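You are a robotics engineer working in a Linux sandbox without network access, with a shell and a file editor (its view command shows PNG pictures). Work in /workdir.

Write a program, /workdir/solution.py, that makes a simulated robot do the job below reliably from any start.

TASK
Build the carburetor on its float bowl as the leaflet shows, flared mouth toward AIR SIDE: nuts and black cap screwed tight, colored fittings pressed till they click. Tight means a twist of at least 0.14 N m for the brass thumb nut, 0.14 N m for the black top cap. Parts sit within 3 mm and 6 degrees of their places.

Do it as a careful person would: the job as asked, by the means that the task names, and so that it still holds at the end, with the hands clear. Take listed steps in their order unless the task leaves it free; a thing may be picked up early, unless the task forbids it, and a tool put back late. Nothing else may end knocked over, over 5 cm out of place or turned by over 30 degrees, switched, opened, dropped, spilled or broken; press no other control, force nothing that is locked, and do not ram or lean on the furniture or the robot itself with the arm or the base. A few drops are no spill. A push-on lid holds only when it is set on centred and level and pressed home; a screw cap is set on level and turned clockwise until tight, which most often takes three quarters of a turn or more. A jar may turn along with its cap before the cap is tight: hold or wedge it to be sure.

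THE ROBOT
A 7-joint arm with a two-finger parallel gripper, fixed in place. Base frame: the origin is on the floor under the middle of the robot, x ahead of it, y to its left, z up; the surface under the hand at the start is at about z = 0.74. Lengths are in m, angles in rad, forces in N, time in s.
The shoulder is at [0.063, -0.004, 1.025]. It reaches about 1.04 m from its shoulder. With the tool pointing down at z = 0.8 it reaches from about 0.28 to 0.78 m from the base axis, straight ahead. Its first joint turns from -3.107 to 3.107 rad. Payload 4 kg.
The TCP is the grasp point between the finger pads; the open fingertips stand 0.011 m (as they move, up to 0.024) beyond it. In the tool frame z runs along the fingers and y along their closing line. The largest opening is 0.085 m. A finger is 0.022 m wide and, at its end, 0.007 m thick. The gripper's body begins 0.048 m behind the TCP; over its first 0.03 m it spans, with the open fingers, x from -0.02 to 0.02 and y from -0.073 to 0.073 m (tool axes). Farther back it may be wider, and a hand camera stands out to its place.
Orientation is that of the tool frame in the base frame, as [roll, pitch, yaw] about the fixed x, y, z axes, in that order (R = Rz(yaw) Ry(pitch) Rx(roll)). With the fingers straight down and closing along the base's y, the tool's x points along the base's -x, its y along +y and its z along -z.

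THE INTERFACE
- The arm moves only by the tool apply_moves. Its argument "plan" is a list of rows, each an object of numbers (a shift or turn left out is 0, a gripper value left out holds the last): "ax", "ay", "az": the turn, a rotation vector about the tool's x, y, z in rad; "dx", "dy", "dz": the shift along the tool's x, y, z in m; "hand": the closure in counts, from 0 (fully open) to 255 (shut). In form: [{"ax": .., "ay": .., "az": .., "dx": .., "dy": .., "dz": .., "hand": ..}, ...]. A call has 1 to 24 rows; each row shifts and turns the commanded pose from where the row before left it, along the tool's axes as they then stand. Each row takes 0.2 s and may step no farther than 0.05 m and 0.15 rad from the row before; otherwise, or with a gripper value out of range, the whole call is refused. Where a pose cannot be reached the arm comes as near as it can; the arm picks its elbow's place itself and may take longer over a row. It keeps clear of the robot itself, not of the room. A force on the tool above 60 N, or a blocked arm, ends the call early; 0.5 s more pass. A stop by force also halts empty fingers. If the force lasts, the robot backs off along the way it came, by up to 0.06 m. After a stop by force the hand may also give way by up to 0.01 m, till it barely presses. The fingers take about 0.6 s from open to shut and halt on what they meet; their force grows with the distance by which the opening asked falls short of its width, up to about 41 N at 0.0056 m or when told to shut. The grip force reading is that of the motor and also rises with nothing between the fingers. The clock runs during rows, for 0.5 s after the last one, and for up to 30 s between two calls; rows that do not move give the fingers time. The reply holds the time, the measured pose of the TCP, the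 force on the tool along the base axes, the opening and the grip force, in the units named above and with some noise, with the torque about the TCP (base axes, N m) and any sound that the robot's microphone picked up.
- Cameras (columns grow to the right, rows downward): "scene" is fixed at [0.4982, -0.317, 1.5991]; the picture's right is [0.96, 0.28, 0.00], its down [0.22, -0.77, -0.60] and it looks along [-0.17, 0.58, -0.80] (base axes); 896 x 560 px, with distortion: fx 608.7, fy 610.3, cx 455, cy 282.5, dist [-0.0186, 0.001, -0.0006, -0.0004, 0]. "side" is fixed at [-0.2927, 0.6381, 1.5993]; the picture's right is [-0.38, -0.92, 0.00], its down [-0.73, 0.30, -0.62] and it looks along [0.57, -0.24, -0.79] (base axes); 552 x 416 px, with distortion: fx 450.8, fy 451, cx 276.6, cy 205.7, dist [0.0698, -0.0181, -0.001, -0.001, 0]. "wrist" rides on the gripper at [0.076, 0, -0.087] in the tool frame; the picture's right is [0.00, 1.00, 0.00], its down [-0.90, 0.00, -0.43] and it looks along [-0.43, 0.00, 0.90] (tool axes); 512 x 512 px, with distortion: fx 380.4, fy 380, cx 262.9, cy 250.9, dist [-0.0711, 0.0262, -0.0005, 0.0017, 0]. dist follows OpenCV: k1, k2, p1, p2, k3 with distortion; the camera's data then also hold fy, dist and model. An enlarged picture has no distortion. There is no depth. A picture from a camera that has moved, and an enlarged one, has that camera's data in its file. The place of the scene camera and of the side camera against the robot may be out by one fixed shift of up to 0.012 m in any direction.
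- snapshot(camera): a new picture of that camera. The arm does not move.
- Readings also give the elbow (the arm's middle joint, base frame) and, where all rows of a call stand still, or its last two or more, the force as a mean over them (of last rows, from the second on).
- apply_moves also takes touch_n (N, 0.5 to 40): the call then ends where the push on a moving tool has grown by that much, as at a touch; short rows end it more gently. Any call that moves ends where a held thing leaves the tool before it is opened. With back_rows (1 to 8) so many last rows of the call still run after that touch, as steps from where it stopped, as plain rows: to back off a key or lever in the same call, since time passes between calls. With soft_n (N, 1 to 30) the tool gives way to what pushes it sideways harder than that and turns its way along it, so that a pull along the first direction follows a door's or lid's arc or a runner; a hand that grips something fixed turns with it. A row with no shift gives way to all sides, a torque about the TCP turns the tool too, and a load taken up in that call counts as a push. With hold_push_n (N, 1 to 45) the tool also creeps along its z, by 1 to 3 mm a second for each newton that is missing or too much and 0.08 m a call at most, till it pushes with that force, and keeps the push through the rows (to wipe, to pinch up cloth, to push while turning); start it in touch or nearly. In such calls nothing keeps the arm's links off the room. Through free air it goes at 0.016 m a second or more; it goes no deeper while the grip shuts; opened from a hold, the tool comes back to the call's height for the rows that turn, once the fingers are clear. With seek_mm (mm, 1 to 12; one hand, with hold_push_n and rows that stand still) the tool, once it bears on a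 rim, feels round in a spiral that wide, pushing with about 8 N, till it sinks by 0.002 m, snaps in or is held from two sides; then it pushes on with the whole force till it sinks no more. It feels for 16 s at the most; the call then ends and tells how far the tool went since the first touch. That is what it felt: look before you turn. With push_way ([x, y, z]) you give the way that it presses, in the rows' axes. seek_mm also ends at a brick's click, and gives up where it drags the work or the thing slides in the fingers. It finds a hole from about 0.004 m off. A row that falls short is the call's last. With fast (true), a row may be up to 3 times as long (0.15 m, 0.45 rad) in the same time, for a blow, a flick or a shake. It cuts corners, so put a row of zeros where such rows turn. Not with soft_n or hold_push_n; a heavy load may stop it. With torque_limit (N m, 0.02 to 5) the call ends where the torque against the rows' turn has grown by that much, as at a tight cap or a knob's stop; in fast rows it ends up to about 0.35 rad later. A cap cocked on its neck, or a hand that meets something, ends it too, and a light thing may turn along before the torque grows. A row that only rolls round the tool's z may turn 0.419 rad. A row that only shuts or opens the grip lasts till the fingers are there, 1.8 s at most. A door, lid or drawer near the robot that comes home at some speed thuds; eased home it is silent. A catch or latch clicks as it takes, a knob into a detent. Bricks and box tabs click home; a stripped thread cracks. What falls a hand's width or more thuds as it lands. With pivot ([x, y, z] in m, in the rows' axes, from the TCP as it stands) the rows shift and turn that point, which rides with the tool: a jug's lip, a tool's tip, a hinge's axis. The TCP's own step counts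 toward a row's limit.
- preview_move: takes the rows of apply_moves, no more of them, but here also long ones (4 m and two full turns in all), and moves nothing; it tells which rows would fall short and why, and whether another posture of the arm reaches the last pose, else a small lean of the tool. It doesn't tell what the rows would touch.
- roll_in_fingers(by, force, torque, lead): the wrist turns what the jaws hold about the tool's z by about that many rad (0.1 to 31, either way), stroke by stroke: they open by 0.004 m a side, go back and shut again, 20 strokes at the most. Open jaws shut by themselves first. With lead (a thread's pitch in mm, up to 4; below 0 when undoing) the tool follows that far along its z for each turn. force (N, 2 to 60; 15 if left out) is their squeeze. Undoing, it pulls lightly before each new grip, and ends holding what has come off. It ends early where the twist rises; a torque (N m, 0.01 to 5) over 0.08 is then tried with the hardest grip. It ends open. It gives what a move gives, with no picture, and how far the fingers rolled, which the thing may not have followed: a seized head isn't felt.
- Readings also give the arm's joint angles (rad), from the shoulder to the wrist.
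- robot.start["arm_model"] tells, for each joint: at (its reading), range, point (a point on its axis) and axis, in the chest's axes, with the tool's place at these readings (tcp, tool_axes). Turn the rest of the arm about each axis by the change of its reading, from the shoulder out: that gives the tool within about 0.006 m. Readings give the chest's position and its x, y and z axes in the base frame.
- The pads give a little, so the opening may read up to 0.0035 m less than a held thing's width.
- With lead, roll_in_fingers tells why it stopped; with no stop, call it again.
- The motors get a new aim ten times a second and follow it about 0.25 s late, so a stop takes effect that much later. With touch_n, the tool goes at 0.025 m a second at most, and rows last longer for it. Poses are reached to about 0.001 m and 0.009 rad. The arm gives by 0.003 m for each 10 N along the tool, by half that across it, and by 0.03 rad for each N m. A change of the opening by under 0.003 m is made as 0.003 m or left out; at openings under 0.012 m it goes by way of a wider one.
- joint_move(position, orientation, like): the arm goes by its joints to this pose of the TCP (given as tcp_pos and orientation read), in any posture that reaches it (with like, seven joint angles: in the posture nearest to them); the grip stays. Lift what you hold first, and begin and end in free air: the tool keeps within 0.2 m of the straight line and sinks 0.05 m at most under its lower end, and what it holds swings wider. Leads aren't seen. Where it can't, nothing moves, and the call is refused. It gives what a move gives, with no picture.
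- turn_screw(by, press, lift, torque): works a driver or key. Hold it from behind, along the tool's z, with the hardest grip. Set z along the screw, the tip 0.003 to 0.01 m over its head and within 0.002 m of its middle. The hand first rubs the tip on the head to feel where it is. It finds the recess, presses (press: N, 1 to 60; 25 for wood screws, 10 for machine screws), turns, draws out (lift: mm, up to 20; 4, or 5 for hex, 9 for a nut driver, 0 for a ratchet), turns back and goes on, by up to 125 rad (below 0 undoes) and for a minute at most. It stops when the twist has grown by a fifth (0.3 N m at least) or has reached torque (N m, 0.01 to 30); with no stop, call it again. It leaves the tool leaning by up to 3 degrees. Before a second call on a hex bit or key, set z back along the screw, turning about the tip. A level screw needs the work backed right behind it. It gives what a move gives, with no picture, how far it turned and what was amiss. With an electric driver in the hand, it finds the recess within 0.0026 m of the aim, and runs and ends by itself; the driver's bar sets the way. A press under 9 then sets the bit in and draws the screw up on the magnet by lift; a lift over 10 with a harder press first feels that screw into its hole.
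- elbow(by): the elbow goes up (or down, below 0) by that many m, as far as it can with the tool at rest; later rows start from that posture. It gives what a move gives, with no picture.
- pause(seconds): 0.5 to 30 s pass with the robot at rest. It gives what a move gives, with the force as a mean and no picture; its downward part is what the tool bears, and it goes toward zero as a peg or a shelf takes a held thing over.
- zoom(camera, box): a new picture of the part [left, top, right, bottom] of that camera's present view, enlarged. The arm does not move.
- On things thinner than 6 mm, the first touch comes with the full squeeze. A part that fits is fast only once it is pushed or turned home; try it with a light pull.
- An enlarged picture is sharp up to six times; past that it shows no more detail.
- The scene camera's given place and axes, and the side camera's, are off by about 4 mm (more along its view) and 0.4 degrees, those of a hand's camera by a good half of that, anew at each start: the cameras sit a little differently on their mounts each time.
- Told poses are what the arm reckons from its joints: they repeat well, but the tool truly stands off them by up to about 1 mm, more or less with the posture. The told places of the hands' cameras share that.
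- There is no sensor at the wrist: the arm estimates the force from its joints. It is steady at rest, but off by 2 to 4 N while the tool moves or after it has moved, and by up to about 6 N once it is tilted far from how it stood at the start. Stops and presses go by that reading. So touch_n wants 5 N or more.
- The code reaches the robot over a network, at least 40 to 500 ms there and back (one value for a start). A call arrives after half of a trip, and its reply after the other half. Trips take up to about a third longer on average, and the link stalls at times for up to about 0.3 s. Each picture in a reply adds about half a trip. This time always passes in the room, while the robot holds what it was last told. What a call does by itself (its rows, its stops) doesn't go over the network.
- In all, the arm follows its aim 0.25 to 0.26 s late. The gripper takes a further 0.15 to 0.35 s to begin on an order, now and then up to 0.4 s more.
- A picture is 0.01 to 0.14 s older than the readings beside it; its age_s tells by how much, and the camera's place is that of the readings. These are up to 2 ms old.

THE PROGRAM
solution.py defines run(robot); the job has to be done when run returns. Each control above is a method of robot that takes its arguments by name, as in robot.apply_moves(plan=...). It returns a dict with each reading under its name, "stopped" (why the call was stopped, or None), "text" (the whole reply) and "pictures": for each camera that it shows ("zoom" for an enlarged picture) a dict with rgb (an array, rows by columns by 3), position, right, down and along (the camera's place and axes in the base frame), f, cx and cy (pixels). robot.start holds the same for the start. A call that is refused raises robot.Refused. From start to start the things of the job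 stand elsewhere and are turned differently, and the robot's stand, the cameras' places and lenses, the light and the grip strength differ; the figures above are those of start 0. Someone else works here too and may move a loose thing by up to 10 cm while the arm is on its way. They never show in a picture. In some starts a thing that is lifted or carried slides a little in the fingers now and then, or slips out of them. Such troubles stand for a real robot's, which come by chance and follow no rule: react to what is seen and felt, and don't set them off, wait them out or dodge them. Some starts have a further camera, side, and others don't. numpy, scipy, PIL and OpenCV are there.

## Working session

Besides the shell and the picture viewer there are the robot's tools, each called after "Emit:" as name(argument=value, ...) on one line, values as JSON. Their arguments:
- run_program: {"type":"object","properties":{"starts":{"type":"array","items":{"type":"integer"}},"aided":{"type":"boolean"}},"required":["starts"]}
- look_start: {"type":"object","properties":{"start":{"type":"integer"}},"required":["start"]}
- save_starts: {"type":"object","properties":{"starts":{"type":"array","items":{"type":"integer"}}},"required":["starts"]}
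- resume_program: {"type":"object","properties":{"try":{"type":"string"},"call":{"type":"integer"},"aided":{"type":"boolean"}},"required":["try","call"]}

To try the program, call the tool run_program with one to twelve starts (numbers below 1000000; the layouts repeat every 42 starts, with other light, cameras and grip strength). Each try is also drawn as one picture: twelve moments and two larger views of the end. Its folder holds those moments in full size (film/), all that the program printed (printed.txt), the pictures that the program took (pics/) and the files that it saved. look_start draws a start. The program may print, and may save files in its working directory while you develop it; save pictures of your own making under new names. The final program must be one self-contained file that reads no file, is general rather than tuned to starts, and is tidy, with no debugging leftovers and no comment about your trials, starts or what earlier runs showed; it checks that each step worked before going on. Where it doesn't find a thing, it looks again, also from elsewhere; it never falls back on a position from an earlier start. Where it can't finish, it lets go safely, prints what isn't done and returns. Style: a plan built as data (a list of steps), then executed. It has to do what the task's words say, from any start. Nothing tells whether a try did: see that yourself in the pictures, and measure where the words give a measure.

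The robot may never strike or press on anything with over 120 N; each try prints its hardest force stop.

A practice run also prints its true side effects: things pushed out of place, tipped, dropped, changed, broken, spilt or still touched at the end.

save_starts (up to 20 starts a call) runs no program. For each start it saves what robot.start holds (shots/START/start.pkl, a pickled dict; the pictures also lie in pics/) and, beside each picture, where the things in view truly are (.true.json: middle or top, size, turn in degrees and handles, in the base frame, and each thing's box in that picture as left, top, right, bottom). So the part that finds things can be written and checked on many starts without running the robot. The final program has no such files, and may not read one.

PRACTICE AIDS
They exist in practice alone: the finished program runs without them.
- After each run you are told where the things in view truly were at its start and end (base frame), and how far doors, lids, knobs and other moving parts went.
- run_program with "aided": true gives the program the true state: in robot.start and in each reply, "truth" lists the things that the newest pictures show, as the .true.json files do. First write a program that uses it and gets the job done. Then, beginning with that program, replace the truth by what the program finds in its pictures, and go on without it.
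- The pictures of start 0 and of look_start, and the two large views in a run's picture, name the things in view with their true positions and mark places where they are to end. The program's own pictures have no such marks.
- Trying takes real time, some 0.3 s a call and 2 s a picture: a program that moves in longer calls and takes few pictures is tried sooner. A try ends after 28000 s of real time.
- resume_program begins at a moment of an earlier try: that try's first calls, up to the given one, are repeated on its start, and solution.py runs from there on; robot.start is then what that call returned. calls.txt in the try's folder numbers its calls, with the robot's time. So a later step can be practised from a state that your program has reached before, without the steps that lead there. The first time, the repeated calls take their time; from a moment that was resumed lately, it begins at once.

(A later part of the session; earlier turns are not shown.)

```bash
cd /workdir; ls; ls dev dev/src runs; wc dev/src/*.py; cat dev/src/10_geometry.py dev/src/20_shapes.py
```

```text
dev
pics
runs
shots
solution.py
start0
dev:
a.png
b.png
base0.py
bowlfit.pkl
colours.pkl
d1.py
d2.py
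d3.py
d4.py
d5.py
dims.py
exp
g1.py
kin0.py
lib.py
mont.py
ortho.py
s1.py
sheet.py
sheet0.png
sheet1.png
sheet2.png
src
t1.py
t2.py
tri.py
truth.py
vis0.py

dev/src:
10_geometry.py
20_shapes.py
25_kinds.py
30_arm.py
40_view.py
50_scene.py
60_planner.py

runs:
002_start1
004_start1
005_start13
006_start1
007_start2
007_start24
008_start17
009_start17
010_start17
010_start20
010_start22
010_start29
010_start3
010_start9
011_start2
011_start29
  225  1101  8157 dev/src/10_geometry.py
  113   744  5034 dev/src/20_shapes.py
  102   630  4364 dev/src/25_kinds.py
  124   727  5873 dev/src/30_arm.py
  188  1283 10172 dev/src/40_view.py
  193  1257 10578 dev/src/50_scene.py
  256  1677 13074 dev/src/60_planner.py
 1201  7419 57252 total
"""Builds the carburetor on its float bowl, step by step as the leaflet shows.

The parts are found by colour and outline in the hand camera's pictures and
measured by fitting their edges. Each is gripped, stood upright if need be,
measured again in the fingers, and then set in, pressed or screwed home.
Shapes are given in mm; everything else is in m, rad and N.
"""
from copy import copy
from dataclasses import dataclass, field
from functools import cache, cached_property
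from itertools import product

import cv2
import numpy as np
from scipy import ndimage
from scipy.spatial import ConvexHull, cKDTree
from scipy.spatial.transform import Rotation

MM, DEG = 1e-3, np.pi / 180
X, Y, Z = np.eye(3)


class Trouble(Exception):
    """Something did not go as it should."""


# ---------------------------------------------------------------- geometry

def norm(v):
    return np.linalg.norm(v, axis=-1)


def unit(v):
    return np.asarray(v, float) / (norm(v)[..., None] + 1e-12)


def wrap(angle):
    return (angle + np.pi) % (2 * np.pi) - np.pi


def between(u, v):
    return np.arccos(np.clip((unit(u) * unit(v)).sum(-1), -1, 1))


def spin(axis, angle):
    return Rotation.from_rotvec(np.asarray(angle, float)[..., None] * axis).as_matrix()


def pose(R=np.eye(3), p=(0, 0, 0)):
    T = np.eye(4)
    T[:3, :3], T[:3, 3] = R, p
    return T


def shift(p):
    return pose(p=p)


def turned(axis, angle):
    return pose(spin(axis, angle))


def inv(T):
    return pose(T[:3, :3].T, -T[:3, :3].T @ T[:3, 3])


def put(T, points):
    return np.asarray(points) @ T[:3, :3].T + T[:3, 3]


def twist(x):
    """The pose of a shift x[:3] and a rotation vector x[3:]."""
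    return pose(Rotation.from_rotvec(x[3:]).as_matrix(), x[:3])


def untwist(T):
    return np.r_[T[:3, 3], Rotation.from_matrix(T[:3, :3]).as_rotvec()]


def level(heading):
    return np.array([np.cos(heading), np.sin(heading), 0])


def heading_of(v):
    return np.arctan2(v[1], v[0])


def circle(axis, count):
    """Unit vectors all round an axis."""
    a = unit(np.cross(axis, X if abs(axis[0]) < 0.8 else Y))
    angles = (np.arange(count)[:, None] + 0.5) * 2 * np.pi / count
    return a * np.cos(angles) + np.cross(axis, a) * np.sin(angles)


def grid(*axes):
    return np.stack(np.meshgrid(*axes, indexing="ij"), -1).reshape(-1, len(axes))


class Shape:
    """A thing as coloured cones and blocks, with its sharp edges."""

    def __init__(self):
        self.cones, self.blocks, self.spots, self.ways = [], [], [], []

    def ring(self, centre, radius, axis=Z):
        out = circle(axis, 12 + 2 * round(radius))
        self.spots.append((centre + radius * out) * MM)
        self.ways.append(np.cross(axis, out))
        return self

    def line(self, *corners):
        for a, b in zip(np.array(corners, float), np.array(corners[1:], float)):
            count = 2 + round(norm(b - a) / 5)
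            self.spots.append((a + (b - a) * (np.arange(count)[:, None] + 1) / (count + 1)) * MM)
            self.ways.append(np.tile(unit(b - a), (count, 1)))
        return self

    def frame(self, x, y, z):
        return self.line((x, y, z), (-x, y, z), (-x, -y, z), (x, -y, z), (x, y, z))

    def cone(self, colour, a, b, ra, rb, outlined=True):
        self.cones.append((np.array(a) * MM, np.array(b) * MM, ra * MM, rb * MM, colour, outlined))
        return self

    def block(self, colour, a, b):
        self.blocks.append((np.minimum(a, b) * MM, np.maximum(a, b) * MM, colour))
        return self

    def lathe(self, colour, *profile, at=(0, 0), outlined=True):
        """A turned piece from (radius, height) pairs, bottom first."""
        for (ra, za), (rb, zb) in zip(profile, profile[1:]):
            if zb > za:
                self.cone(colour, (*at, za), (*at, zb), ra, rb, outlined and zb - za > 2.5)
        return self

    def rings(self, *profile, at=(0, 0)):
        for radius, z in profile:
            self.ring((*at, z), radius)
        return self

    def edges(self, eye):
        """Points and directions of the edges and outlines as seen from eye."""
        spots, ways = list(self.spots), list(self.ways)
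        for a, b, ra, rb, _, outlined in self.cones:
            length, axis = norm(b - a), unit(b - a)
            height = (eye - a) @ axis
            out = eye - a - height * axis
            cos = (ra + (rb - ra) * height / length) / (norm(out) + 1e-9)
            if not outlined or abs(cos) > 0.9:
                continue
            count = 3 + round(length / (2.5 * MM))
            along = (np.arange(count)[:, None] + 1) / (count + 1)
            for side in (-1, 1):
                w = cos * unit(out) + side * np.sqrt(1 - cos ** 2) * np.cross(axis, unit(out))
                p, q = a + ra * w, b + rb * w
                spots.append(p + (q - p) * along)
                ways.append(np.tile(unit(q - p), (count, 1)))
        spots, ways = np.vstack(spots), np.vstack(ways)
        shown = ~self.hides(spots, eye)
        return spots[shown], ways[shown]

    def hides(self, points, eye, skin=0.15 * MM):
        """Which of the points this shape hides from eye."""
        ray, hit = eye - points, np.zeros(len(points), bool)
        with np.errstate(all="ignore"):
            for low, high, _ in self.blocks:
                t0, t1 = (low + skin - points) / ray, (high - skin - points) / ray
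                hit |= np.maximum(np.minimum(t0, t1).max(1), 0) < np.minimum(np.maximum(t0, t1).min(1), 1)
            for a, b, ra, rb, _, _ in self.cones:
                length, axis = norm(b - a), unit(b - a)
                height, rise = (points - a) @ axis, ray @ axis
                out, away = points - a - height[:, None] * axis, ray - rise[:, None] * axis
                t0, t1 = -height / rise, (length - height) / rise
                first, last = np.maximum(np.minimum(t0, t1), 0), np.minimum(np.maximum(t0, t1), 1)
                nearest = np.clip(-(out * away).sum(1) / (away * away).sum(1), first, last)
                for t in (first, last, nearest):
                    radius = ra + (rb - ra) * (height + t * rise) / length
                    hit |= (last - first > 1e-4) & (norm(out + t[:, None] * away) < radius - skin)
        return hit

    @cached_property
    def solids(self):
        """The corners and the colour of each convex piece."""
        pieces = [(grid(*zip(low, high)), colour) for low, high, colour in self.blocks]
        for a, b, ra, rb, colour, _ in self.cones:
            out = circle(unit(b - a), 16)
            pieces.append((np.vstack([a + ra * out, b + rb * out]), colour))
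        return pieces

    @cached_property
    def corners(self):
        return np.vstack([corners for corners, _ in self.solids])

    @cached_property
    def colours(self):
        return list(dict.fromkeys(colour for _, colour in self.solids))

    @cached_property
    def pieces(self):
        """For each piece that shows: its rows in corners, and the number of its colour."""
        ends = np.cumsum([len(corners) for corners, _ in self.solids])
        return [(slice(end - len(corners), end), 1 + self.colours.index(colour))
                for end, (corners, colour) in zip(ends, self.solids) if colour != "air"]

    @cached_property
    def middle(self):
        return (self.corners.min(0) + self.corners.max(0)) / 2

    @cached_property
    def reach(self):
        return norm(self.corners - self.middle).max()

    @cached_property
    def skin(self):
        """Points all over the surface."""
        gap, points = 4 * MM, []
        for low, high, _ in self.blocks:
            inside = grid(*(np.linspace(a, b, 2 + int((b - a) / gap)) for a, b in zip(low, high)))
            points.append(inside[((inside == low) | (inside == high)).any(1)])
        for a, b, ra, rb, _, _ in self.cones:
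            out = circle(unit(b - a), 8 + int(7 * max(ra, rb) / gap))
            points += [a + (b - a) * t + (ra + (rb - ra) * t) * out
                       for t in np.linspace(0, 1, 2 + int(norm(b - a) / gap))]
            points += [end + r * t * out for end, r in ((a, ra), (b, rb)) for t in np.arange(0, 1, gap / r)]
        return np.vstack(points)


# ---------------------------------------------------------------- the parts

STUDS, PINS = (-64, 64), (-16, 16)
INLET_BOSS, CHOKE_BOSS, VENT_BOSS = (28, -20, 44), (0, 36, 60), (0, -38, 60)
RACK_HOLES, RACK_TOP, CRADLE_TOP = (-90, -30, 30, 90), 30, 14


def bowl_shape():
    s = Shape().block("wood", (-80, -45, 0), (80, 45, 18)).frame(80, 45, 18)
    s.line((-30, -45.1, 3.4), (30, -45.1, 3.4)).line((-30, -45.1, 3.4), (-30, -45.1, 18)).line((30, -45.1, 3.4), (30, -45.1, 18))
    for k, stud, pin in zip((-1, 1), STUDS, PINS):
        s.block("steel", (-34, k * 25.6, 18), (34, k * 27.4, 51.5)).block("steel", (k * 32.6, -27, 18), (k * 34.6, 27, 51.5))
        s.block("steel", (k * 34, -9.1, 45), (k * 72.5, 9.1, 51.2))
        s.line((k * 35, -9.1, 51.2), (k * 72.5, -9.1, 51.2), (k * 72.5, 9.1, 51.2), (k * 35, 9.1, 51.2))
        s.line((-30, k * 27.4, 51.5), (30, k * 27.4, 51.5)).line((-30, k * 25.6, 51.5), (30, k * 25.6, 51.5))
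        s.line((k * 32.6, -23, 51.5), (k * 32.6, 23, 51.5))
        s.lathe("steel", (2.95, 52), (2.95, 72.5), (2, 74), at=(stud, 0)).ring((stud, 0, 74), 2)
        s.lathe("steel", (1.5, 24), (1.5, 50), at=(pin, 0))
        for side in (-1, 1):
            s.line(*[np.array((k * 68, side * 34, 24)) + 5.6 * level((30 + 60 * n) * DEG) for n in range(7)])
    return s.block("steel", (-33, -26, 18), (33, 26, 23))


def rack_shape():
    s = Shape().block("teak", (-115, -15, 0), (115, 15, RACK_TOP)).frame(114.6, 14.6, RACK_TOP)
    for x in RACK_HOLES:
        s.ring((x, 0, RACK_TOP), 4.2)
    return s


def cradle_shape():
    s = Shape().block("teak", (-30, -40, 0), (30, 40, 4))
    for k in (-1, 1):
        s.block("teak", (k * 22, -40, 0), (k * 28, 40, CRADLE_TOP))
        s.line(*[(k * x, y, CRADLE_TOP) for x, y in ((22, 40), (28, 40), (28, -40), (22, -40), (22, 40))])
    return s


def float_shape():
    s = Shape().block("black", (-12, -21, 0), (12, 21, 24)).frame(12, 21, 24).frame(12, 21, 0).rings((4, 0), (4, 24))
    for x, y in product((-12, 12), (-21, 21)):
        s.line((x, y, 0), (x, y, 24))
    return s


def gasket_shape():
    s = Shape()
    for k, stud in zip((-1, 1), STUDS):
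        s.block("mint", (-35, k * 22, 0), (35, k * 28, 3)).block("mint", (k * 29, -28, 0), (k * 35, 28, 3))
        s.block("mint", (k * 34, -10, 0), (k * 75, 10, 3))
        for z in (0, 3):
            s.line(*[(k * x, k * y, z) for x, y in ((35, 28), (35, 10), (75, 10), (75, -10), (35, -10), (35, -28), (-35, -28))])
            s.ring((stud, 0, z), 3.7)
    return s.frame(29, 22, 0).frame(29, 22, 3)


def body_shape():
    s = Shape().block("steel", (-34.5, -27.4, 0), (34.5, 27.4, 4.8)).block("steel", (-74.5, -9.4, 0), (74.5, 9.4, 3.9))
    for k, stud in zip((-1, 1), STUDS):
        s.line(*[(k * x, k * y, 4.8) for x, y in ((34.5, 10), (34.5, 27.4), (-34.5, 27.4), (-34.5, 10))])
        s.line(*[(k * x, y, 3.9) for x, y in ((35, 9.4), (74.5, 9.4), (74.5, -9.4), (35, -9.4))]).ring((stud, 0, 3.9), 3.66)
    s.lathe("steel", (20.5, 4), (20.5, 68), (18.85, 68), (18.85, 78)).rings((20.5, 68), (18.85, 78), (17.86, 78))
    for (x, y, z), radius, foot in ((INLET_BOSS, 6.75, 5), (CHOKE_BOSS, 7.65, 46), (VENT_BOSS, 7.65, 47)):
        s.lathe("steel", (radius, foot), (radius, z), at=(x, y)).rings((radius, z), (4.6, z), at=(x, y))
    s.cone("steel", (0, -50, 28), (0, -26, 28), 22, 18.5).cone("steel", (0, -26, 28), (0, 46, 28), 18.5, 18.5)
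    return s.ring((0, -50, 28), 22, Y).ring((0, 46, 28), 18.5, Y)


def nut_shape():
    s = Shape().lathe("brass", (7.9, 0), (7.9, 9), (11, 9), (11, 30))
    return s.rings((7.8, 0.2), (11, 8.9), (10.9, 30))


def inlet_shape():
    s = Shape().lathe("steel", (2.6, 0), (3.6, 1), (3.6, 9), (7, 9), (7, 23), (3, 23), (3, 30), (4, 30), (2.8, 36))
    return s.rings((2.6, 0), (7, 9), (7, 22.5), (4, 30), (2.8, 36))


def choke_shape():
    s = Shape().lathe("brass", (2.6, 0), (3.6, 1), (3.6, 9), (6.8, 9), (6.8, 13)).lathe("blue", (8, 13), (8, 24.5), (6.7, 26))
    return s.rings((2.6, 0), (6.8, 9), (8, 13), (6.7, 26))


def vent_shape():
    s = Shape().lathe("brass", (2.6, 0), (3.6, 1), (3.6, 9), (7, 9), (7, 21), (8.5, 21), (8.5, 25))
    return s.rings((2.6, 0), (7, 9), (8.5, 21), (8.4, 24.8))


def slide_shape():
    s = Shape().lathe("mirror", (15.9, 0), (15.9, 57)).lathe("dusk", (15.9, 57), (15.9, 58))
    return s.rings((15.9, 0), (15.9, 58), (12.9, 58))


def needle_shape():
    return Shape().lathe("brass", (1.35, 0), (1.35, 54.5), (5, 54.5), (5, 66)).rings((4.9, 54.7), (4.8, 65.7))


def spring_shape():
    s = Shape()
    for x, y, _ in 9 * circle(Z, 24):
        s.lathe("wire", (1.1, 0), (1.1, 23), at=(x, y), outlined=False)
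    return s.lathe("air", (10.1, 0), (10.1, 22)).rings((10.1, 1), (10.1, 22.7), (8.5, 23))


def cap_shape():
    s = Shape().lathe("black", (23.8, 0), (23.8, 25)).lathe("brass", (4, 25), (4, 35), (3, 36))
    return s.rings((23.7, 0.7), (23.6, 25), (3, 36))


def boot_shape():
    return Shape().lathe("red", (8, 0), (8, 16), (4.1, 26.5), (3.4, 27)).rings((8, 0), (3.4, 27))
```

```bash
cd /workdir; cat dev/src/25_kinds.py dev/src/30_arm.py
```

```text
@dataclass
class Grip:
    """Where the fingers can take a part (mm): its width, the stretch of its axis that has this width,
    how much of that the pads had best cover, and the closing line (None: any)."""
    width: float
    zone: tuple
    bite: float
    across: np.ndarray = None


@dataclass(eq=False)
class Kind:
    """A sort of thing. sides: how often it looks the same in a turn about its axis (0: round)."""
    name: str
    shape: Shape
    colour: str
    sides: int = 0
    tilts: tuple = ((0, 0),)
    grips: tuple = ()
    peg: float = 0
    reversible: bool = False

    @cached_property
    def rests(self):
        """Its poses at rest on a level top, with its middle over the origin."""
        rests = []
        for about_x, about_y in self.tilts:
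            T = turned(Y, about_y * DEG) @ turned(X, about_x * DEG)
            rests.append(shift(-np.r_[put(T, self.shape.middle)[:2], put(T, self.shape.corners)[:, 2].min()]) @ T)
        return rests


@dataclass(eq=False)
class Thing:
    kind: Kind
    pose: np.ndarray
    score: float = 0
    loose: bool = True

    @property
    def middle(self):
        return put(self.pose, self.kind.shape.middle)

    @property
    def corners(self):
        return put(self.pose, self.kind.shape.corners)


UPRIGHT, LYING, UPENDED = (0, 0), (0, 90), (0, 180)
BOWL = Kind("float bowl", bowl_shape(), "wood", 2)
RACK = Kind("rack", rack_shape(), "teak", 2)
CRADLE = Kind("cradle", cradle_shape(), "teak", 2)
FLOAT = Kind("float", float_shape(), "black", 2, (UPRIGHT, LYING, (90, 0)),
             (Grip(24, (0, 24), 8, X), Grip(42, (0, 24), 8, Y)), reversible=True)
GASKET = Kind("gasket", gasket_shape(), "mint", 2, (UPRIGHT,), (Grip(56, (0, 3), 3, Y),), reversible=True)
BODY = Kind("carburetor body", body_shape(), "steel", 1, (UPRIGHT,), (Grip(41, (46, 68), 15, X),))
NUT = Kind("thumb nut", nut_shape(), "brass", 0, (UPRIGHT, LYING, UPENDED), (Grip(22, (9, 30), 12),))
INLET = Kind("white fuel inlet", inlet_shape(), "steel", 0, (LYING,), (Grip(14, (9, 23), 8),), 9)
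CHOKE = Kind("blue choke plunger", choke_shape(), "blue", 0, ((0, 92), UPENDED), (Grip(16, (13, 25), 9),), 9)
VENT = Kind("yellow vent cap", vent_shape(), "brass", 0, ((0, 84), UPENDED), (Grip(17, (14, 25), 8),), 9)
SLIDE = Kind("throttle slide", slide_shape(), "dusk", 0, (UPRIGHT, LYING), (Grip(32, (0, 58), 10),))
NEEDLE = Kind("jet needle", needle_shape(), "brass", 0, ((0, 86),), (Grip(10, (54.5, 66), 7),), 25)
SPRING = Kind("slide spring", spring_shape(), "wire", 0, (UPRIGHT, LYING), (Grip(20, (0, 23), 8),), reversible=True)
CAP = Kind("black top cap", cap_shape(), "black", 0, (UPRIGHT, LYING), (Grip(48, (0, 25), 11),))
BOOT = Kind("red cable boot", boot_shape(), "red", 0, (UPRIGHT, LYING), (Grip(16, (0, 16), 10),))


@dataclass
class Step:
    """One step of the leaflet. Lengths are in mm.

    seat: the part's place on the thing that it goes onto. entry: how far over its seat it first meets
    that thing. drop: how far over its seat it may be let go. lean: how far the hand may lean (degrees).
    """
    name: str
    kind: Kind
    onto: Kind
    seat: tuple
    way: str
    entry: float
    drop: float = 0
    lean: float = 0


PLAN = [
    Step("first float on its pin", FLOAT, BOWL, (PINS[0], 0, 23), "set", 29, 20),
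    Step("second float on its pin", FLOAT, BOWL, (PINS[1], 0, 23), "set", 29, 20),
    Step("gasket over the studs", GASKET, BOWL, (0, 0, 52), "set", 22, 5),
    Step("body over the studs", BODY, BOWL, (0, 0, 55), "set", 19),
    Step("first thumb nut", NUT, BOWL, (STUDS[0], 0, 59), "screw", 15),
    Step("second thumb nut", NUT, BOWL, (STUDS[1], 0, 59), "screw", 15),
    Step("white inlet in the side boss", INLET, BODY, (*INLET_BOSS[:2], INLET_BOSS[2] - 9), "press", 9, 4, 20),
    Step("blue choke in the rear boss", CHOKE, BODY, (*CHOKE_BOSS[:2], CHOKE_BOSS[2] - 9), "press", 9, 4, 20),
    Step("yellow vent in the front boss", VENT, BODY, (*VENT_BOSS[:2], VENT_BOSS[2] - 9), "press", 9, 4, 20),
    Step("slide in the tower", SLIDE, BODY, (0, 0, 12), "set", 66, 30),
    Step("needle in the slide", NEEDLE, BODY, (0, 0, 12), "set", 60, 30),
    Step("spring in the slide", SPRING, BODY, (0, 0, 66), "set", 12, 10),
    Step("black cap on the tower", CAP, BODY, (0, 0, 68), "screw", 10),
    Step("red boot on the cap", BOOT, CAP, (0, 0, 25), "press", 11, 4, 20),
]


# ----------------------------------------------------------------- the arm

WIDEST = 85 * MM


def fingertip(opening):
    """How far the fingertips stand beyond the TCP."""
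    return np.interp(opening / MM, (0, 22, 45, 65, 85), (24, 24.2, 22, 17.7, 11)) * MM


def hand_shape(opening):
    """Blocks round the fingers, the gripper, its camera and the wrist."""
    half, tip = opening / 2 / MM, fingertip(opening) / MM
    hand = Shape()
    for side in (-1, 1):
        for wide, inner, outer, back, front in ((11, half, half + 7.5, tip - 38, tip),
                                                (8, half, half + 13, tip - 40, tip - 7),
                                                (14, half, half + 28, tip - 54, tip - 39),
                                                (20, 0, max(63, half + 32), -104, tip - 66),
                                                (20, half, half + 32, tip - 66, tip - 54)):
            hand.block(None, (-wide, side * inner, back), (wide, side * outer, front))
    hand.block(None, (-53, -17, -125), (98, 17, -84))
    hand.block(None, (0, -48, -165), (77, 48, -138))
    for x, y in ((47, 24), (24, 47), (40, 40)):
        hand.block(None, (-x, -y, -360), (x, y, -100))
    return hand


def pointing(heading, lean=0.0):
    """The tool pointing down with its camera toward heading and its fingers leaning that way."""
    return spin(Z, heading) @ spin(Y, np.pi - lean) @ spin(Z, np.pi)


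def straight(start, goal, step=0.045, turn=0.14):
    """Poses on the straight way from start to goal, without the start."""
    move = untwist(inv(start) @ goal)
    count = 1 + int(max(norm(move[:3]) / step, norm(move[3:]) / turn))
    return [start @ twist(move * (k + 1) / count) for k in range(count)]


class Arm:
    """The robot, with the pose that it was last told (aim) and the pose that it reads (tool)."""

    def __init__(self, robot):
        self.robot = robot
        model = robot.start["arm_model"]
        chest = pose(np.array(robot.start["chest axes"]).T, robot.start["chest position"])
        joints, tcp = put(chest, model["point"]), put(chest, model["tcp"])
        self.shoulder = np.r_[joints[0, :2], joints[1, 2]]
        self.links = norm(np.diff([self.shoulder, joints[3], joints[5], tcp], axis=0))
        self.limits = np.array(model["range"])
        self.read(robot.start)
        self.aim, self.opening = self.tool, WIDEST

    def read(self, reply):
        self.reply = reply
        self.tool = pose(Rotation.from_euler("xyz", reply["orientation"]).as_matrix(), reply["tcp_pos"])
        self.joints, self.width = np.array(reply["joint angles"]), reply["gripper_width"]
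        self.force, self.torque = np.array(reply["ft_force"]), np.array(reply["torque"])
        return reply["stopped"]

    def outward(self, point):
        return heading_of(point - self.shoulder)

    def forward(self, q):
        upper = spin(Z, q[0]) @ spin(Y, q[1])
        fore = upper @ spin(Z, -q[2]) @ spin(Y, q[3])
        tool = fore @ spin(Z, -q[4]) @ spin(Y, q[5]) @ spin(Z, np.pi - q[6])
        return pose(tool, self.shoulder + self.links @ [upper[:, 2], fore[:, 2], tool[:, 2]])

    def solve(self, poses):
        """Joint angles with the elbow up for each pose, and how awkward they are (inf: out of reach)."""
        poses = np.reshape(poses, (-1, 4, 4))
        upper, fore, hand = self.links
        wrist = poses[:, :3, 3] - hand * poses[:, :3, 2] - self.shoulder
        span, out = norm(wrist), unit(wrist)
        q1 = np.arctan2(out[:, 1], out[:, 0])
        q2 = np.arccos(out[:, 2]) - np.arccos(np.clip((upper ** 2 + span ** 2 - fore ** 2) / (2 * upper * span), -1, 1))
        q4 = np.arccos(np.clip((span ** 2 - upper ** 2 - fore ** 2) / (2 * upper * fore), -1, 1))
        rest = (spin(Z, q1) @ spin(Y, q2 + q4)).transpose(0, 2, 1) @ poses[:, :3, :3]
        q5 = -np.arctan2(rest[:, 1, 2], rest[:, 0, 2])
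        q6 = np.arccos(np.clip(rest[:, 2, 2], -1, 1))
        q7 = wrap(np.pi - np.arctan2(rest[:, 2, 1], -rest[:, 2, 0]))
        q = np.stack([q1, q2, 0 * q1, q4, q5, q6, q7], 1)
        room = np.minimum(q - self.limits[:, 0], self.limits[:, 1] - q)
        cost = 2 * (np.maximum(0.7 - room, 0) ** 2).sum(1) + 0.1 * q5 ** 2 + 0.02 * q7 ** 2
        cost[(room.min(1) < 0.1) | (q4 < 0.25) | (q6 < 0.25) | (abs(q5) > 1.7) | (norm(wrist[:, :2]) < 0.17)] = np.inf
        return q, cost

    def reaches(self, poses):
        return np.isfinite(self.solve(poses)[1])

    def follow(self, path, **options):
        """Go through the poses; tells why the arm stopped, if it did."""
        for first in range(0, len(path), 24):
            part = path[first:first + 24]
            rows = [dict(zip(("dx", "dy", "dz", "ax", "ay", "az"), map(float, untwist(inv(a) @ b))))
                    for a, b in zip([self.aim] + part, part)]
            stopped = self.read(self.robot.apply_moves(plan=rows, **options))
            self.aim = part[-1]
            if stopped:
                self.aim = self.tool
                return stopped
        return None

    def slide(self, goal, step=0.02, **options):
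        return self.follow(straight(self.aim, goal, step), **options)

    def jump(self, goal):
        """Go by the joints; tells whether the arm got there."""
        try:
            angles = Rotation.from_matrix(goal[:3, :3]).as_euler("xyz")
            stopped = self.read(self.robot.joint_move(position=goal[:3, 3].tolist(), orientation=angles.tolist(),
                                                      like=self.solve(goal)[0][0].tolist()))
        except self.robot.Refused:
            return False
        self.aim = self.tool if stopped else goal
        return not stopped

    def jaws(self, opening):
        self.opening = float(np.clip(opening, 0, WIDEST))
        self.read(self.robot.apply_moves(plan=[{"hand": round(255 * (1 - self.opening / WIDEST))}]))
```

```bash
cd /workdir; cat dev/src/40_view.py dev/src/50_scene.py
```

```text
# ----------------------------------------------------------------- pictures

class View:
    """A picture without distortion, with its camera's pose and what the hand hides in it."""

    def __init__(self, picture):
        self.rgb, self.focal, self.centre = picture["rgb"], picture["f"], np.array([picture["cx"], picture["cy"]])
        if picture.get("dist") is not None:
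            lens = np.array([[self.focal, 0, picture["cx"]], [0, picture["fy"], picture["cy"]], [0, 0, 1]])
            plain = lens.copy()
            plain[1, 1] = self.focal
            self.rgb = cv2.undistort(self.rgb, lens, np.array(picture["dist"], float), None, plain)
        axes = Rotation.from_matrix(np.array([picture["right"], picture["down"], picture["along"]]).T)
        self.told = self.pose = pose(axes.as_matrix(), picture["position"])
        self.size = np.array(self.rgb.shape[1::-1])
        self.blind, self.tone = np.zeros(self.rgb.shape[:2], np.uint8), np.zeros(3)
        if picture.get("dist") is not None:
            self.blind[~self.rgb.any(2) & ~np.pad(np.ones(self.size[::-1] - 40, bool), 20)] = 1

    @cached_property
    def smooth(self):
        return cv2.GaussianBlur(self.rgb.astype(np.float32), (0, 0), 0.7)

    @cached_property
    def tint(self):
        """Redness, blueness and lightness of each pixel."""
        red, green, blue = np.log(self.smooth + 10).transpose(2, 0, 1)
        return np.dstack([red - green, blue - green, green])

    @cached_property
    def colours(self):
        """Which pixels can be of which colour, judged against the table's tone."""
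        red, blue, light = (self.tint - self.tone).transpose(2, 0, 1)
        mint = (red - 0.3 * light < -0.3) & (blue < 0.1)
        table = (red < 0.1) & (blue < 0.2) & ~mint
        return {"table": table, "mint": mint, "blue": blue > 0.3, "red": (red > 0.95) & (blue > -0.75),
                "teak": (red < 1.05) & (red + 0.15 * np.minimum(blue, 0) > 0.46),
                "brass": (red > 0.15) & (red + 0.1 * blue < 0.48) & (blue + 0.3 * (0.5 - light) < -0.05) & (light > -1.1),
                "wood": (red > 0.24) & (red < 0.5) & (blue < 0.08) & (light > -1.1),
                "steel": (red > 0.08) & (red < 0.36) & (blue > -0.15) & (blue < 0.3) & (light > -1),
                "black": (red > 0.08) & (red < 0.55) & (blue + 0.5 * light > -1.7) & (blue < 0.3) & (light < -0.05)
                & ((blue > -0.1) | (light < -1)),
                "wire": (red > 0.06) & (red < 0.33) & (blue > -0.05) & (blue < 0.3),
                "dusk": red > 0.12}

    def patch(self, point, radius, count):
        """The part of the picture within radius of a point, count pixels across."""
        part, at = copy(self), self.pixels(point)
        for cached in ("smooth", "tint", "colours"):
            part.__dict__.pop(cached, None)
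        scale = count / (2 * radius * self.focal / self.depth(point))
        warp = np.c_[scale * np.eye(2), count / 2 - scale * at]
        rgb = cv2.GaussianBlur(self.rgb, (0, 0), 0.35 / scale) if scale < 0.6 else self.rgb
        part.rgb = cv2.warpAffine(rgb, warp, (count, count), borderMode=cv2.BORDER_REPLICATE)
        part.blind = cv2.warpAffine(self.blind, warp, (count, count), flags=cv2.INTER_NEAREST, borderValue=1)
        part.focal, part.centre, part.size = scale * self.focal, warp @ (*self.centre, 1), np.array([count, count])
        return part

    def depth(self, points):
        return (points - self.pose[:3, 3]) @ self.pose[:3, 2]

    def pixels(self, points):
        seen = put(inv(self.pose), points)
        return self.focal * seen[..., :2] / np.maximum(seen[..., 2:], 0.005) + self.centre

    def ground(self, pixels, z):
        """Where the rays of these pixels meet the level z."""
        pixels = np.asarray(pixels, float)
        rays = np.concatenate([(pixels - self.centre) / self.focal, np.ones_like(pixels[..., :1])], -1) @ self.pose[:3, :3].T
        return self.pose[:3, 3] + rays * (z - self.pose[2, 3]) / np.minimum(rays[..., 2:], -1e-3)

    def sample(self, layer, pixels, outside=0):
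        spot = np.round(pixels).astype(int)
        inside = ((spot >= 2) & (spot < self.size - 2)).all(-1)
        spot = np.clip(spot, 0, self.size - 1)
        return np.where(inside, layer[spot[..., 1], spot[..., 0]], outside)

    def draw(self, shape, T):
        """The shape's picture, as the number of each pixel's colour in shape.colours (0: not there)."""
        layer = np.zeros(self.blind.shape, np.uint8)
        seen = put(inv(self.pose) @ T, shape.corners)
        at = np.round(8 * (self.focal * seen[:, :2] / np.maximum(seen[:, 2:], 0.005) + self.centre)).astype(np.int32)
        for piece, number in sorted(shape.pieces, key=lambda entry: -seen[entry[0], 2].min()):
            if seen[piece, 2].min() > 0.005:
                cv2.fillConvexPoly(layer, cv2.convexHull(at[piece]), number, shift=3)
        return layer

    def edges_near(self, spots, ways, reach):
        """For each model edge: its normal in the picture, the way to the best edge there, and that edge's weight."""
        at = self.pixels(spots)
        along = unit(self.pixels(spots + 1e-4 * ways) - at)
        normal = along[:, ::-1] * (1, -1)
        reach = max(reach * self.focal / np.median(self.depth(spots)), 2.5)
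        gap = max(0.5, reach / 16)
        count = int(reach / gap) + 3
        steps = np.arange(-count, count + 1) * gap
        profile = 0
        for side in (-1.5, 0, 1.5):
            where = ((at + side * along)[:, None] + steps[:, None] * normal[:, None]).astype(np.float32)
            profile = profile + cv2.remap(self.smooth, where, None, cv2.INTER_CUBIC, borderMode=cv2.BORDER_REPLICATE) / 3
        slope = norm(profile[:, 2:] - profile[:, :-2]) / (2 * gap)
        before, peak, after = slope[:, :-2], slope[:, 1:-1], slope[:, 2:]
        merit = ((peak >= before) & (peak > after)) * np.minimum(peak, 25) ** 0.7 * np.exp(-1.4 * (steps[2:-2] / reach) ** 2)
        best = np.arange(len(spots)), merit.argmax(1)
        between_steps = 0.5 * (before - after)[best] / ((before - 2 * peak + after)[best] - 1e-9)
        way = steps[2:-2][best[1]] + gap * np.clip(between_steps, -1, 1)
        return normal, way, (merit[best] > 0) * np.clip((peak[best] - 1.5) / 6, 0, 1)


def fit(shape, T, views, slack, axes=np.eye(3), screens=(), reaches=(3, 2, 1.5, 1, 0.7, 0.5, 0.5), mount=None):
    """Move a shape till its edges lie on those in the views.

    slack tells how far it may be off along and about the axes (mm, degrees), and screens are
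    (shape, pose) pairs that may hide it. A mount (the camera's error as a twist) is improved too.
    Returns the pose and the share of the edges that were met.
    """
    frame = pose(axes, put(T, shape.middle))
    local, move, met = inv(frame) @ T, np.zeros(6), []
    firm = 1 / np.r_[np.maximum(slack, 1e-3) * np.repeat((MM, DEG), 3), np.repeat((3 * MM, 0.3 * DEG), 3)] ** 2
    for reach in np.array(reaches) * MM:
        A, b, met = np.diag(firm), -firm * np.r_[move, np.zeros(6) if mount is None else mount], []
        for view in views:
            eye = view.pose[:3, 3]
            spots, ways = shape.edges(put(inv(T), eye))
            spots, ways = put(T, spots), ways @ T[:3, :3].T
            shown = view.sample(view.blind, view.pixels(spots), 1) == 0
            for screen, where in screens:
                shown &= ~screen.hides(put(inv(where), spots), put(inv(where), eye))
            if shown.sum() < 8:
                continue
            spots = spots[shown]
            normal, way, weight = view.edges_near(spots, ways[shown], reach)
            seen = put(inv(view.pose), spots)
            pixel = seen[:, 2] / view.focal
            miss, blur = way * pixel, max(0.3 * MM, 0.8 * np.median(pixel))
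            pull = np.c_[normal, -(normal * seen[:, :2]).sum(1) / seen[:, 2]]
            push = pull @ view.pose[:3, :3].T @ axes
            J = np.c_[push, np.cross(put(inv(frame), spots), push), -pull, -np.cross(seen, pull)]
            J[:, 6:] *= mount is not None
            met += list(weight * (abs(miss) < 1.5 * blur))
            weight = weight / (1 + (miss / max(0.3 * reach, 0.6 * blur)) ** 2) * min(1, 40 / len(spots)) / blur ** 2
            A += J.T @ (J * weight[:, None])
            b += J.T @ (weight * miss)
        step = np.linalg.solve(A, b)
        move += step[:6]
        T = frame @ twist(move) @ local
        if mount is not None:
            mount += step[6:]
            for view in views:
                view.pose = view.told @ twist(mount)
    return T, np.mean(met) if met else 0.0


class Camera:
    """The camera on the hand."""

    def __init__(self, arm):
        self.arm, self.error, self.tone = arm, np.zeros(6), np.zeros(3)
        self.first = View(arm.robot.start["pictures"]["wrist"])
        self.told = inv(arm.tool) @ self.first.told

    @property
    def mount(self):
        return self.told @ twist(self.error)

    def gaze(self, point, heading, lean, distance):
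        """The tool's pose from which the camera looks at a point."""
        axes = pointing(heading, lean)
        return pose(axes, point - axes @ put(self.mount, distance * Z))

    def look(self, points=None, margin=8 * MM):
        """A picture of the whole view, or an enlarged one round the points."""
        if points is None:
            view = View(self.arm.robot.snapshot(camera="wrist")["pictures"]["wrist"])
        else:
            self.first.pose = self.arm.tool @ self.mount
            at, size = self.first.pixels(points), self.first.size
            side = np.ptp(at, axis=0).max() + 2 * margin * self.first.focal / self.first.depth(points).mean()
            side = int(np.clip(side, size.min() / 6, size.min()))
            left, top = (int(n) for n in np.clip((at.min(0) + at.max(0) - side) / 2, 0, size - side))
            view = View(self.arm.robot.zoom(camera="wrist", box=[left, top, left + side, top + side])["pictures"]["zoom"])
        view.pose = view.told @ twist(self.error)
        view.tool = view.told @ inv(self.told)
        view.blind |= view.draw(hand_shape(self.arm.width), view.tool) > 0
        view.tone = self.tone
        return view


# ---------------------------------------------------------- what stands where

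FARTHEST = 1.0


def grown(mask, pixels):
    size = 2 * max(int(round(pixels)), 1) + 1
    return cv2.dilate(mask.astype(np.uint8), cv2.getStructuringElement(cv2.MORPH_ELLIPSE, (size, size))) > 0


def explained(view, things):
    """The pixels that show these things or the hand."""
    known = view.blind > 0
    for thing in things:
        shape, depth = thing.kind.shape, view.depth(thing.middle)
        if depth > 0.03 and (abs(view.pixels(thing.middle) - view.size / 2) < view.size / 2 + 2 * shape.reach * view.focal / depth).all():
            layer = view.draw(shape, thing.pose)
            known |= grown(layer > 0, 3 * MM * view.focal / depth) & np.any(
                [view.colours[colour] for colour in shape.colours if colour in view.colours], axis=0)
            if not any(colour in ("teak", "wood") for colour in shape.colours) and thing.loose:
                known |= grown(layer > 0, 2 * MM * view.focal / depth)
    return known


class Outline:
    """Compares a kind's coloured outline with one spot of a picture."""

    def __init__(self, view, kind, point, play, others):
        self.shape = kind.shape
        radius = 1.15 * self.shape.reach + play
        count = int(np.clip(2 * radius / (0.8 * MM), 64, 160))
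        self.view, self.pixel = view.patch(point, radius, count), 2 * radius / count
        self.play = max(int(play / self.pixel), 1)
        self.free = ~explained(self.view, others)
        self.masks = {number + 1: self.view.colours[colour] & self.free
                      for number, colour in enumerate(self.shape.colours) if colour in self.view.colours}

    def match(self, T):
        """How well it matches at best near this pose (0 to 1), the share of it in sight, and the pixel of its middle."""
        def overlap(mask, stencil):
            inner = stencil[self.play:-self.play, self.play:-self.play]
            return cv2.matchTemplate(mask.astype(np.float32), inner.astype(np.float32), cv2.TM_CCORR)

        layer = self.view.draw(self.shape, T)
        inside = np.isin(layer, list(self.masks))
        rim = grown(inside, max(4 * MM, 0.15 * self.shape.reach) / self.pixel) & (layer == 0)
        hit = sum(overlap(mask, layer == number) for number, mask in self.masks.items())
        sight, whole = overlap(self.free, inside), inside.sum() + 1
        score = hit / (0.7 * sight + 0.3 * whole + overlap(np.any(list(self.masks.values()), axis=0), rim))
        row, column = np.unravel_index(score.argmax(), score.shape)
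        return score[row, column], sight[row, column] / whole, self.view.pixels(put(T, self.shape.middle)) + (column, row) - self.play

    def settle(self, T):
        """The score and the pose of the best match, with the thing shifted on its level."""
        score, _, pixel = self.match(T)
        middle = put(T, self.shape.middle)
        return score, shift(self.view.ground(pixel, middle[2]) - middle) @ T


def swung(T, shape, angle):
    """The pose turned about the upright through the shape's middle."""
    middle = put(T, shape.middle)
    return shift(middle) @ turned(Z, angle) @ shift(-middle) @ T


class Scene:
    """The table, the things known on it, and points on whatever else stands there."""

    def __init__(self):
        self.table, self.things = 0.74, []
        self.top, self.clutter = np.zeros((0, 3)), np.zeros((0, 3))

    def the(self, kind):
        return next((thing for thing in self.things if thing.kind is kind), None)

    def others(self, thing):
        return [other for other in self.things if other is not thing]

    def hole(self, number):
        rack = self.the(RACK)
        return put(rack.pose, np.array([RACK_HOLES[number], 0, RACK_TOP]) * MM)

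    def on_table(self, points, margin=0.0):
        planes = ConvexHull(self.top[:, :2]).equations
        return (points[..., :2] @ planes[:, :2].T + planes[:, 2]).max(-1) < -margin

    def find_table(self, views):
        """Take the green cells of the table's level for its top; gives the top's tone in these views."""
        cells = grid(np.arange(-1.2, 1.2, 0.02), np.arange(-1.2, 1.2, 0.02), [self.table])
        green, tints = np.zeros(len(cells), bool), []
        for view in views:
            at = view.pixels(cells)
            tint = np.stack([view.sample(view.tint[..., k], at) for k in range(3)], 1)
            here = (tint[:, 0] < -0.05) & (tint[:, 1] < 0) & (tint[:, 2] > 3.8) & (view.sample(view.blind, at, 1) == 0)
            green |= here
            tints.append(tint[here])
        patches, count = ndimage.label(ndimage.binary_opening(green.reshape(120, 120)))
        if count == 0:
            raise Trouble("no table is in sight")
        self.top = cells[patches.ravel() == 1 + np.bincount(patches.ravel())[1:].argmax()]
        return np.median(np.vstack(tints), axis=0)

    def seeds(self, view, kind, others):
        """Pixels amid blobs of the kind's colour that lie on the table, the likeliest first."""
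        known = explained(view, others)
        mask = view.colours[kind.colour] & ~known
        pixel = view.depth(view.ground(view.size / 2, self.table)) / view.focal
        own = 1 + kind.shape.colours.index(kind.colour)
        sample = view.patch(view.ground(view.size / 2, self.table), kind.shape.reach * 1.5, 64)
        area = (sample.draw(kind.shape, shift(view.ground(view.size / 2, self.table)) @ kind.rests[0]) == own).mean()
        area *= (3 * kind.shape.reach / pixel) ** 2
        near, wide = (2 * int(n * kind.shape.reach / pixel) + 1 for n in (0.75, 1.5))
        amount = cv2.GaussianBlur(cv2.blur(mask.astype(np.float32), (near, near)), (0, 0), near / 6) * near ** 2
        ground = cv2.blur((view.colours["table"] | known & (view.blind == 0)).astype(np.float32), (wide + 8, wide + 8))
        peaks = (amount == cv2.dilate(amount, np.ones((near, near)))) & (amount > 0.08 * area) & (ground > 0.3)
        found = np.argwhere(peaks)[np.argsort(-np.minimum(amount[peaks] / area, 0.5) - ground[peaks]), ::-1]
        places = view.ground(found, self.table + kind.shape.middle[2])
        return found[self.on_table(places, -0.01) & (norm(places[:, :2]) < FARTHEST)][:8]

    def poses_at(self, view, pixel, kind):
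        """The rests that a thing can have with its middle at this pixel, and whether it is free to shift there."""
        poses = []
        for support in (0, CRADLE_TOP * MM) if kind is GASKET else (0,):
            for rest in kind.rests:
                middle = view.ground(pixel, self.table + support + put(rest, kind.shape.middle)[2])
                poses.append(shift((*middle[:2], self.table + support)) @ rest)
        for number in range(len(RACK_HOLES)) if kind.peg and self.the(RACK) else ():
            T = shift(self.hole(number) - kind.peg * MM * Z)
            head = put(T, kind.shape.middle * 1.4)
            if norm(view.ground(pixel, head[2]) - head) < 20 * MM:
                poses.append(T)
        return poses

    def match_at(self, view, pixel, kind, others):
        """The best pose for each way to rest at this pixel, as things with their scores."""
        shape, found = kind.shape, []
        for T in self.poses_at(view, pixel, kind):
            racked = kind.peg and T[2, 2] > 0.99
            outline = Outline(view, kind, put(T, shape.middle), 4 * MM if racked else 4 * MM + 0.5 * shape.reach, others)
            if kind.sides == 0 and abs(T[2, 2]) > 0.99:
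                score, T = outline.settle(T)
            else:
                for angles in (np.arange(0, 180 if kind.sides == 2 else 360, 15), (-8, -4, 0, 4, 8)):
                    scores = [outline.settle(swung(T, shape, angle * DEG)) for angle in angles]
                    best = np.argmax([score for score, _ in scores])
                    T = swung(T, shape, angles[best] * DEG)
                score, T = scores[best]
            found.append(Thing(kind, T, score))
        return found

    def spot(self, kind, views, others):
        """Likely places of a thing of this kind, the best first."""
        found, tried = [], []
        seeds = [(view, pixel) for view in views for pixel in self.seeds(view, kind, others)]
        for view, pixel in sorted(seeds, key=lambda seed: norm(seed[1] - seed[0].size * (0.5, 0.4))):
            place = view.ground(pixel, self.table + kind.shape.middle[2])
            if sum(norm(place - earlier) < 0.6 * kind.shape.reach for earlier in tried) < 2:
                tried.append(place)
                found += [thing for thing in self.match_at(view, pixel, kind, others) if thing.score > 0.25]
        found = sorted(found, key=lambda thing: -thing.score)[:12]
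        for thing in found:
            thing.score = self.likeness(thing, views, others)
        return sorted(found, key=lambda thing: -thing.score)

    def likeness(self, thing, views, others):
        """How well the views that show its place agree with a thing (0 to 1)."""
        total, weights = 0, 0.1
        for view in views:
            if view.depth(thing.middle) > 0.05 and (abs(view.pixels(thing.middle) / view.size - 0.5) < 0.5).all():
                score, sight, _ = Outline(view, thing.kind, thing.middle, 3 * MM, others).match(thing.pose)
                total, weights = total + sight ** 2 * score, weights + sight ** 2
        return total / weights

    def carve(self, views):
        """Keep as clutter the space over the table that no view shows to be free."""
        cell = 10 * MM
        low, high = self.top.min(0), self.top.max(0)
        axes = np.arange(low[0], high[0], cell), np.arange(low[1], high[1], cell), self.table + np.arange(cell / 2, 0.34, cell)
        points = grid(*axes)
        left = np.flatnonzero(np.repeat(self.on_table(points[::len(axes[2])], 0.02), len(axes[2])))
        for view, doubt in views:
            free = view.colours["table"] & (view.blind == 0)
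            for thing in self.things:
                free |= grown(view.draw(thing.kind.shape, thing.pose), doubt * view.focal / max(view.depth(thing.middle), 0.2))
            free = cv2.morphologyEx(free.astype(np.uint8), cv2.MORPH_CLOSE, np.ones((2, 2))) & (view.blind == 0)
            room = view.sample(cv2.distanceTransform(free, cv2.DIST_L2, 3), view.pixels(points[left]))
            left = left[room * view.depth(points[left]) / view.focal < doubt]
        solid = np.zeros([len(axis) for axis in axes], bool)
        solid.flat[left] = True
        solid = np.logical_and.accumulate(solid, axis=2)
        self.clutter = points[(solid & ~ndimage.binary_erosion(solid)).ravel()]
```

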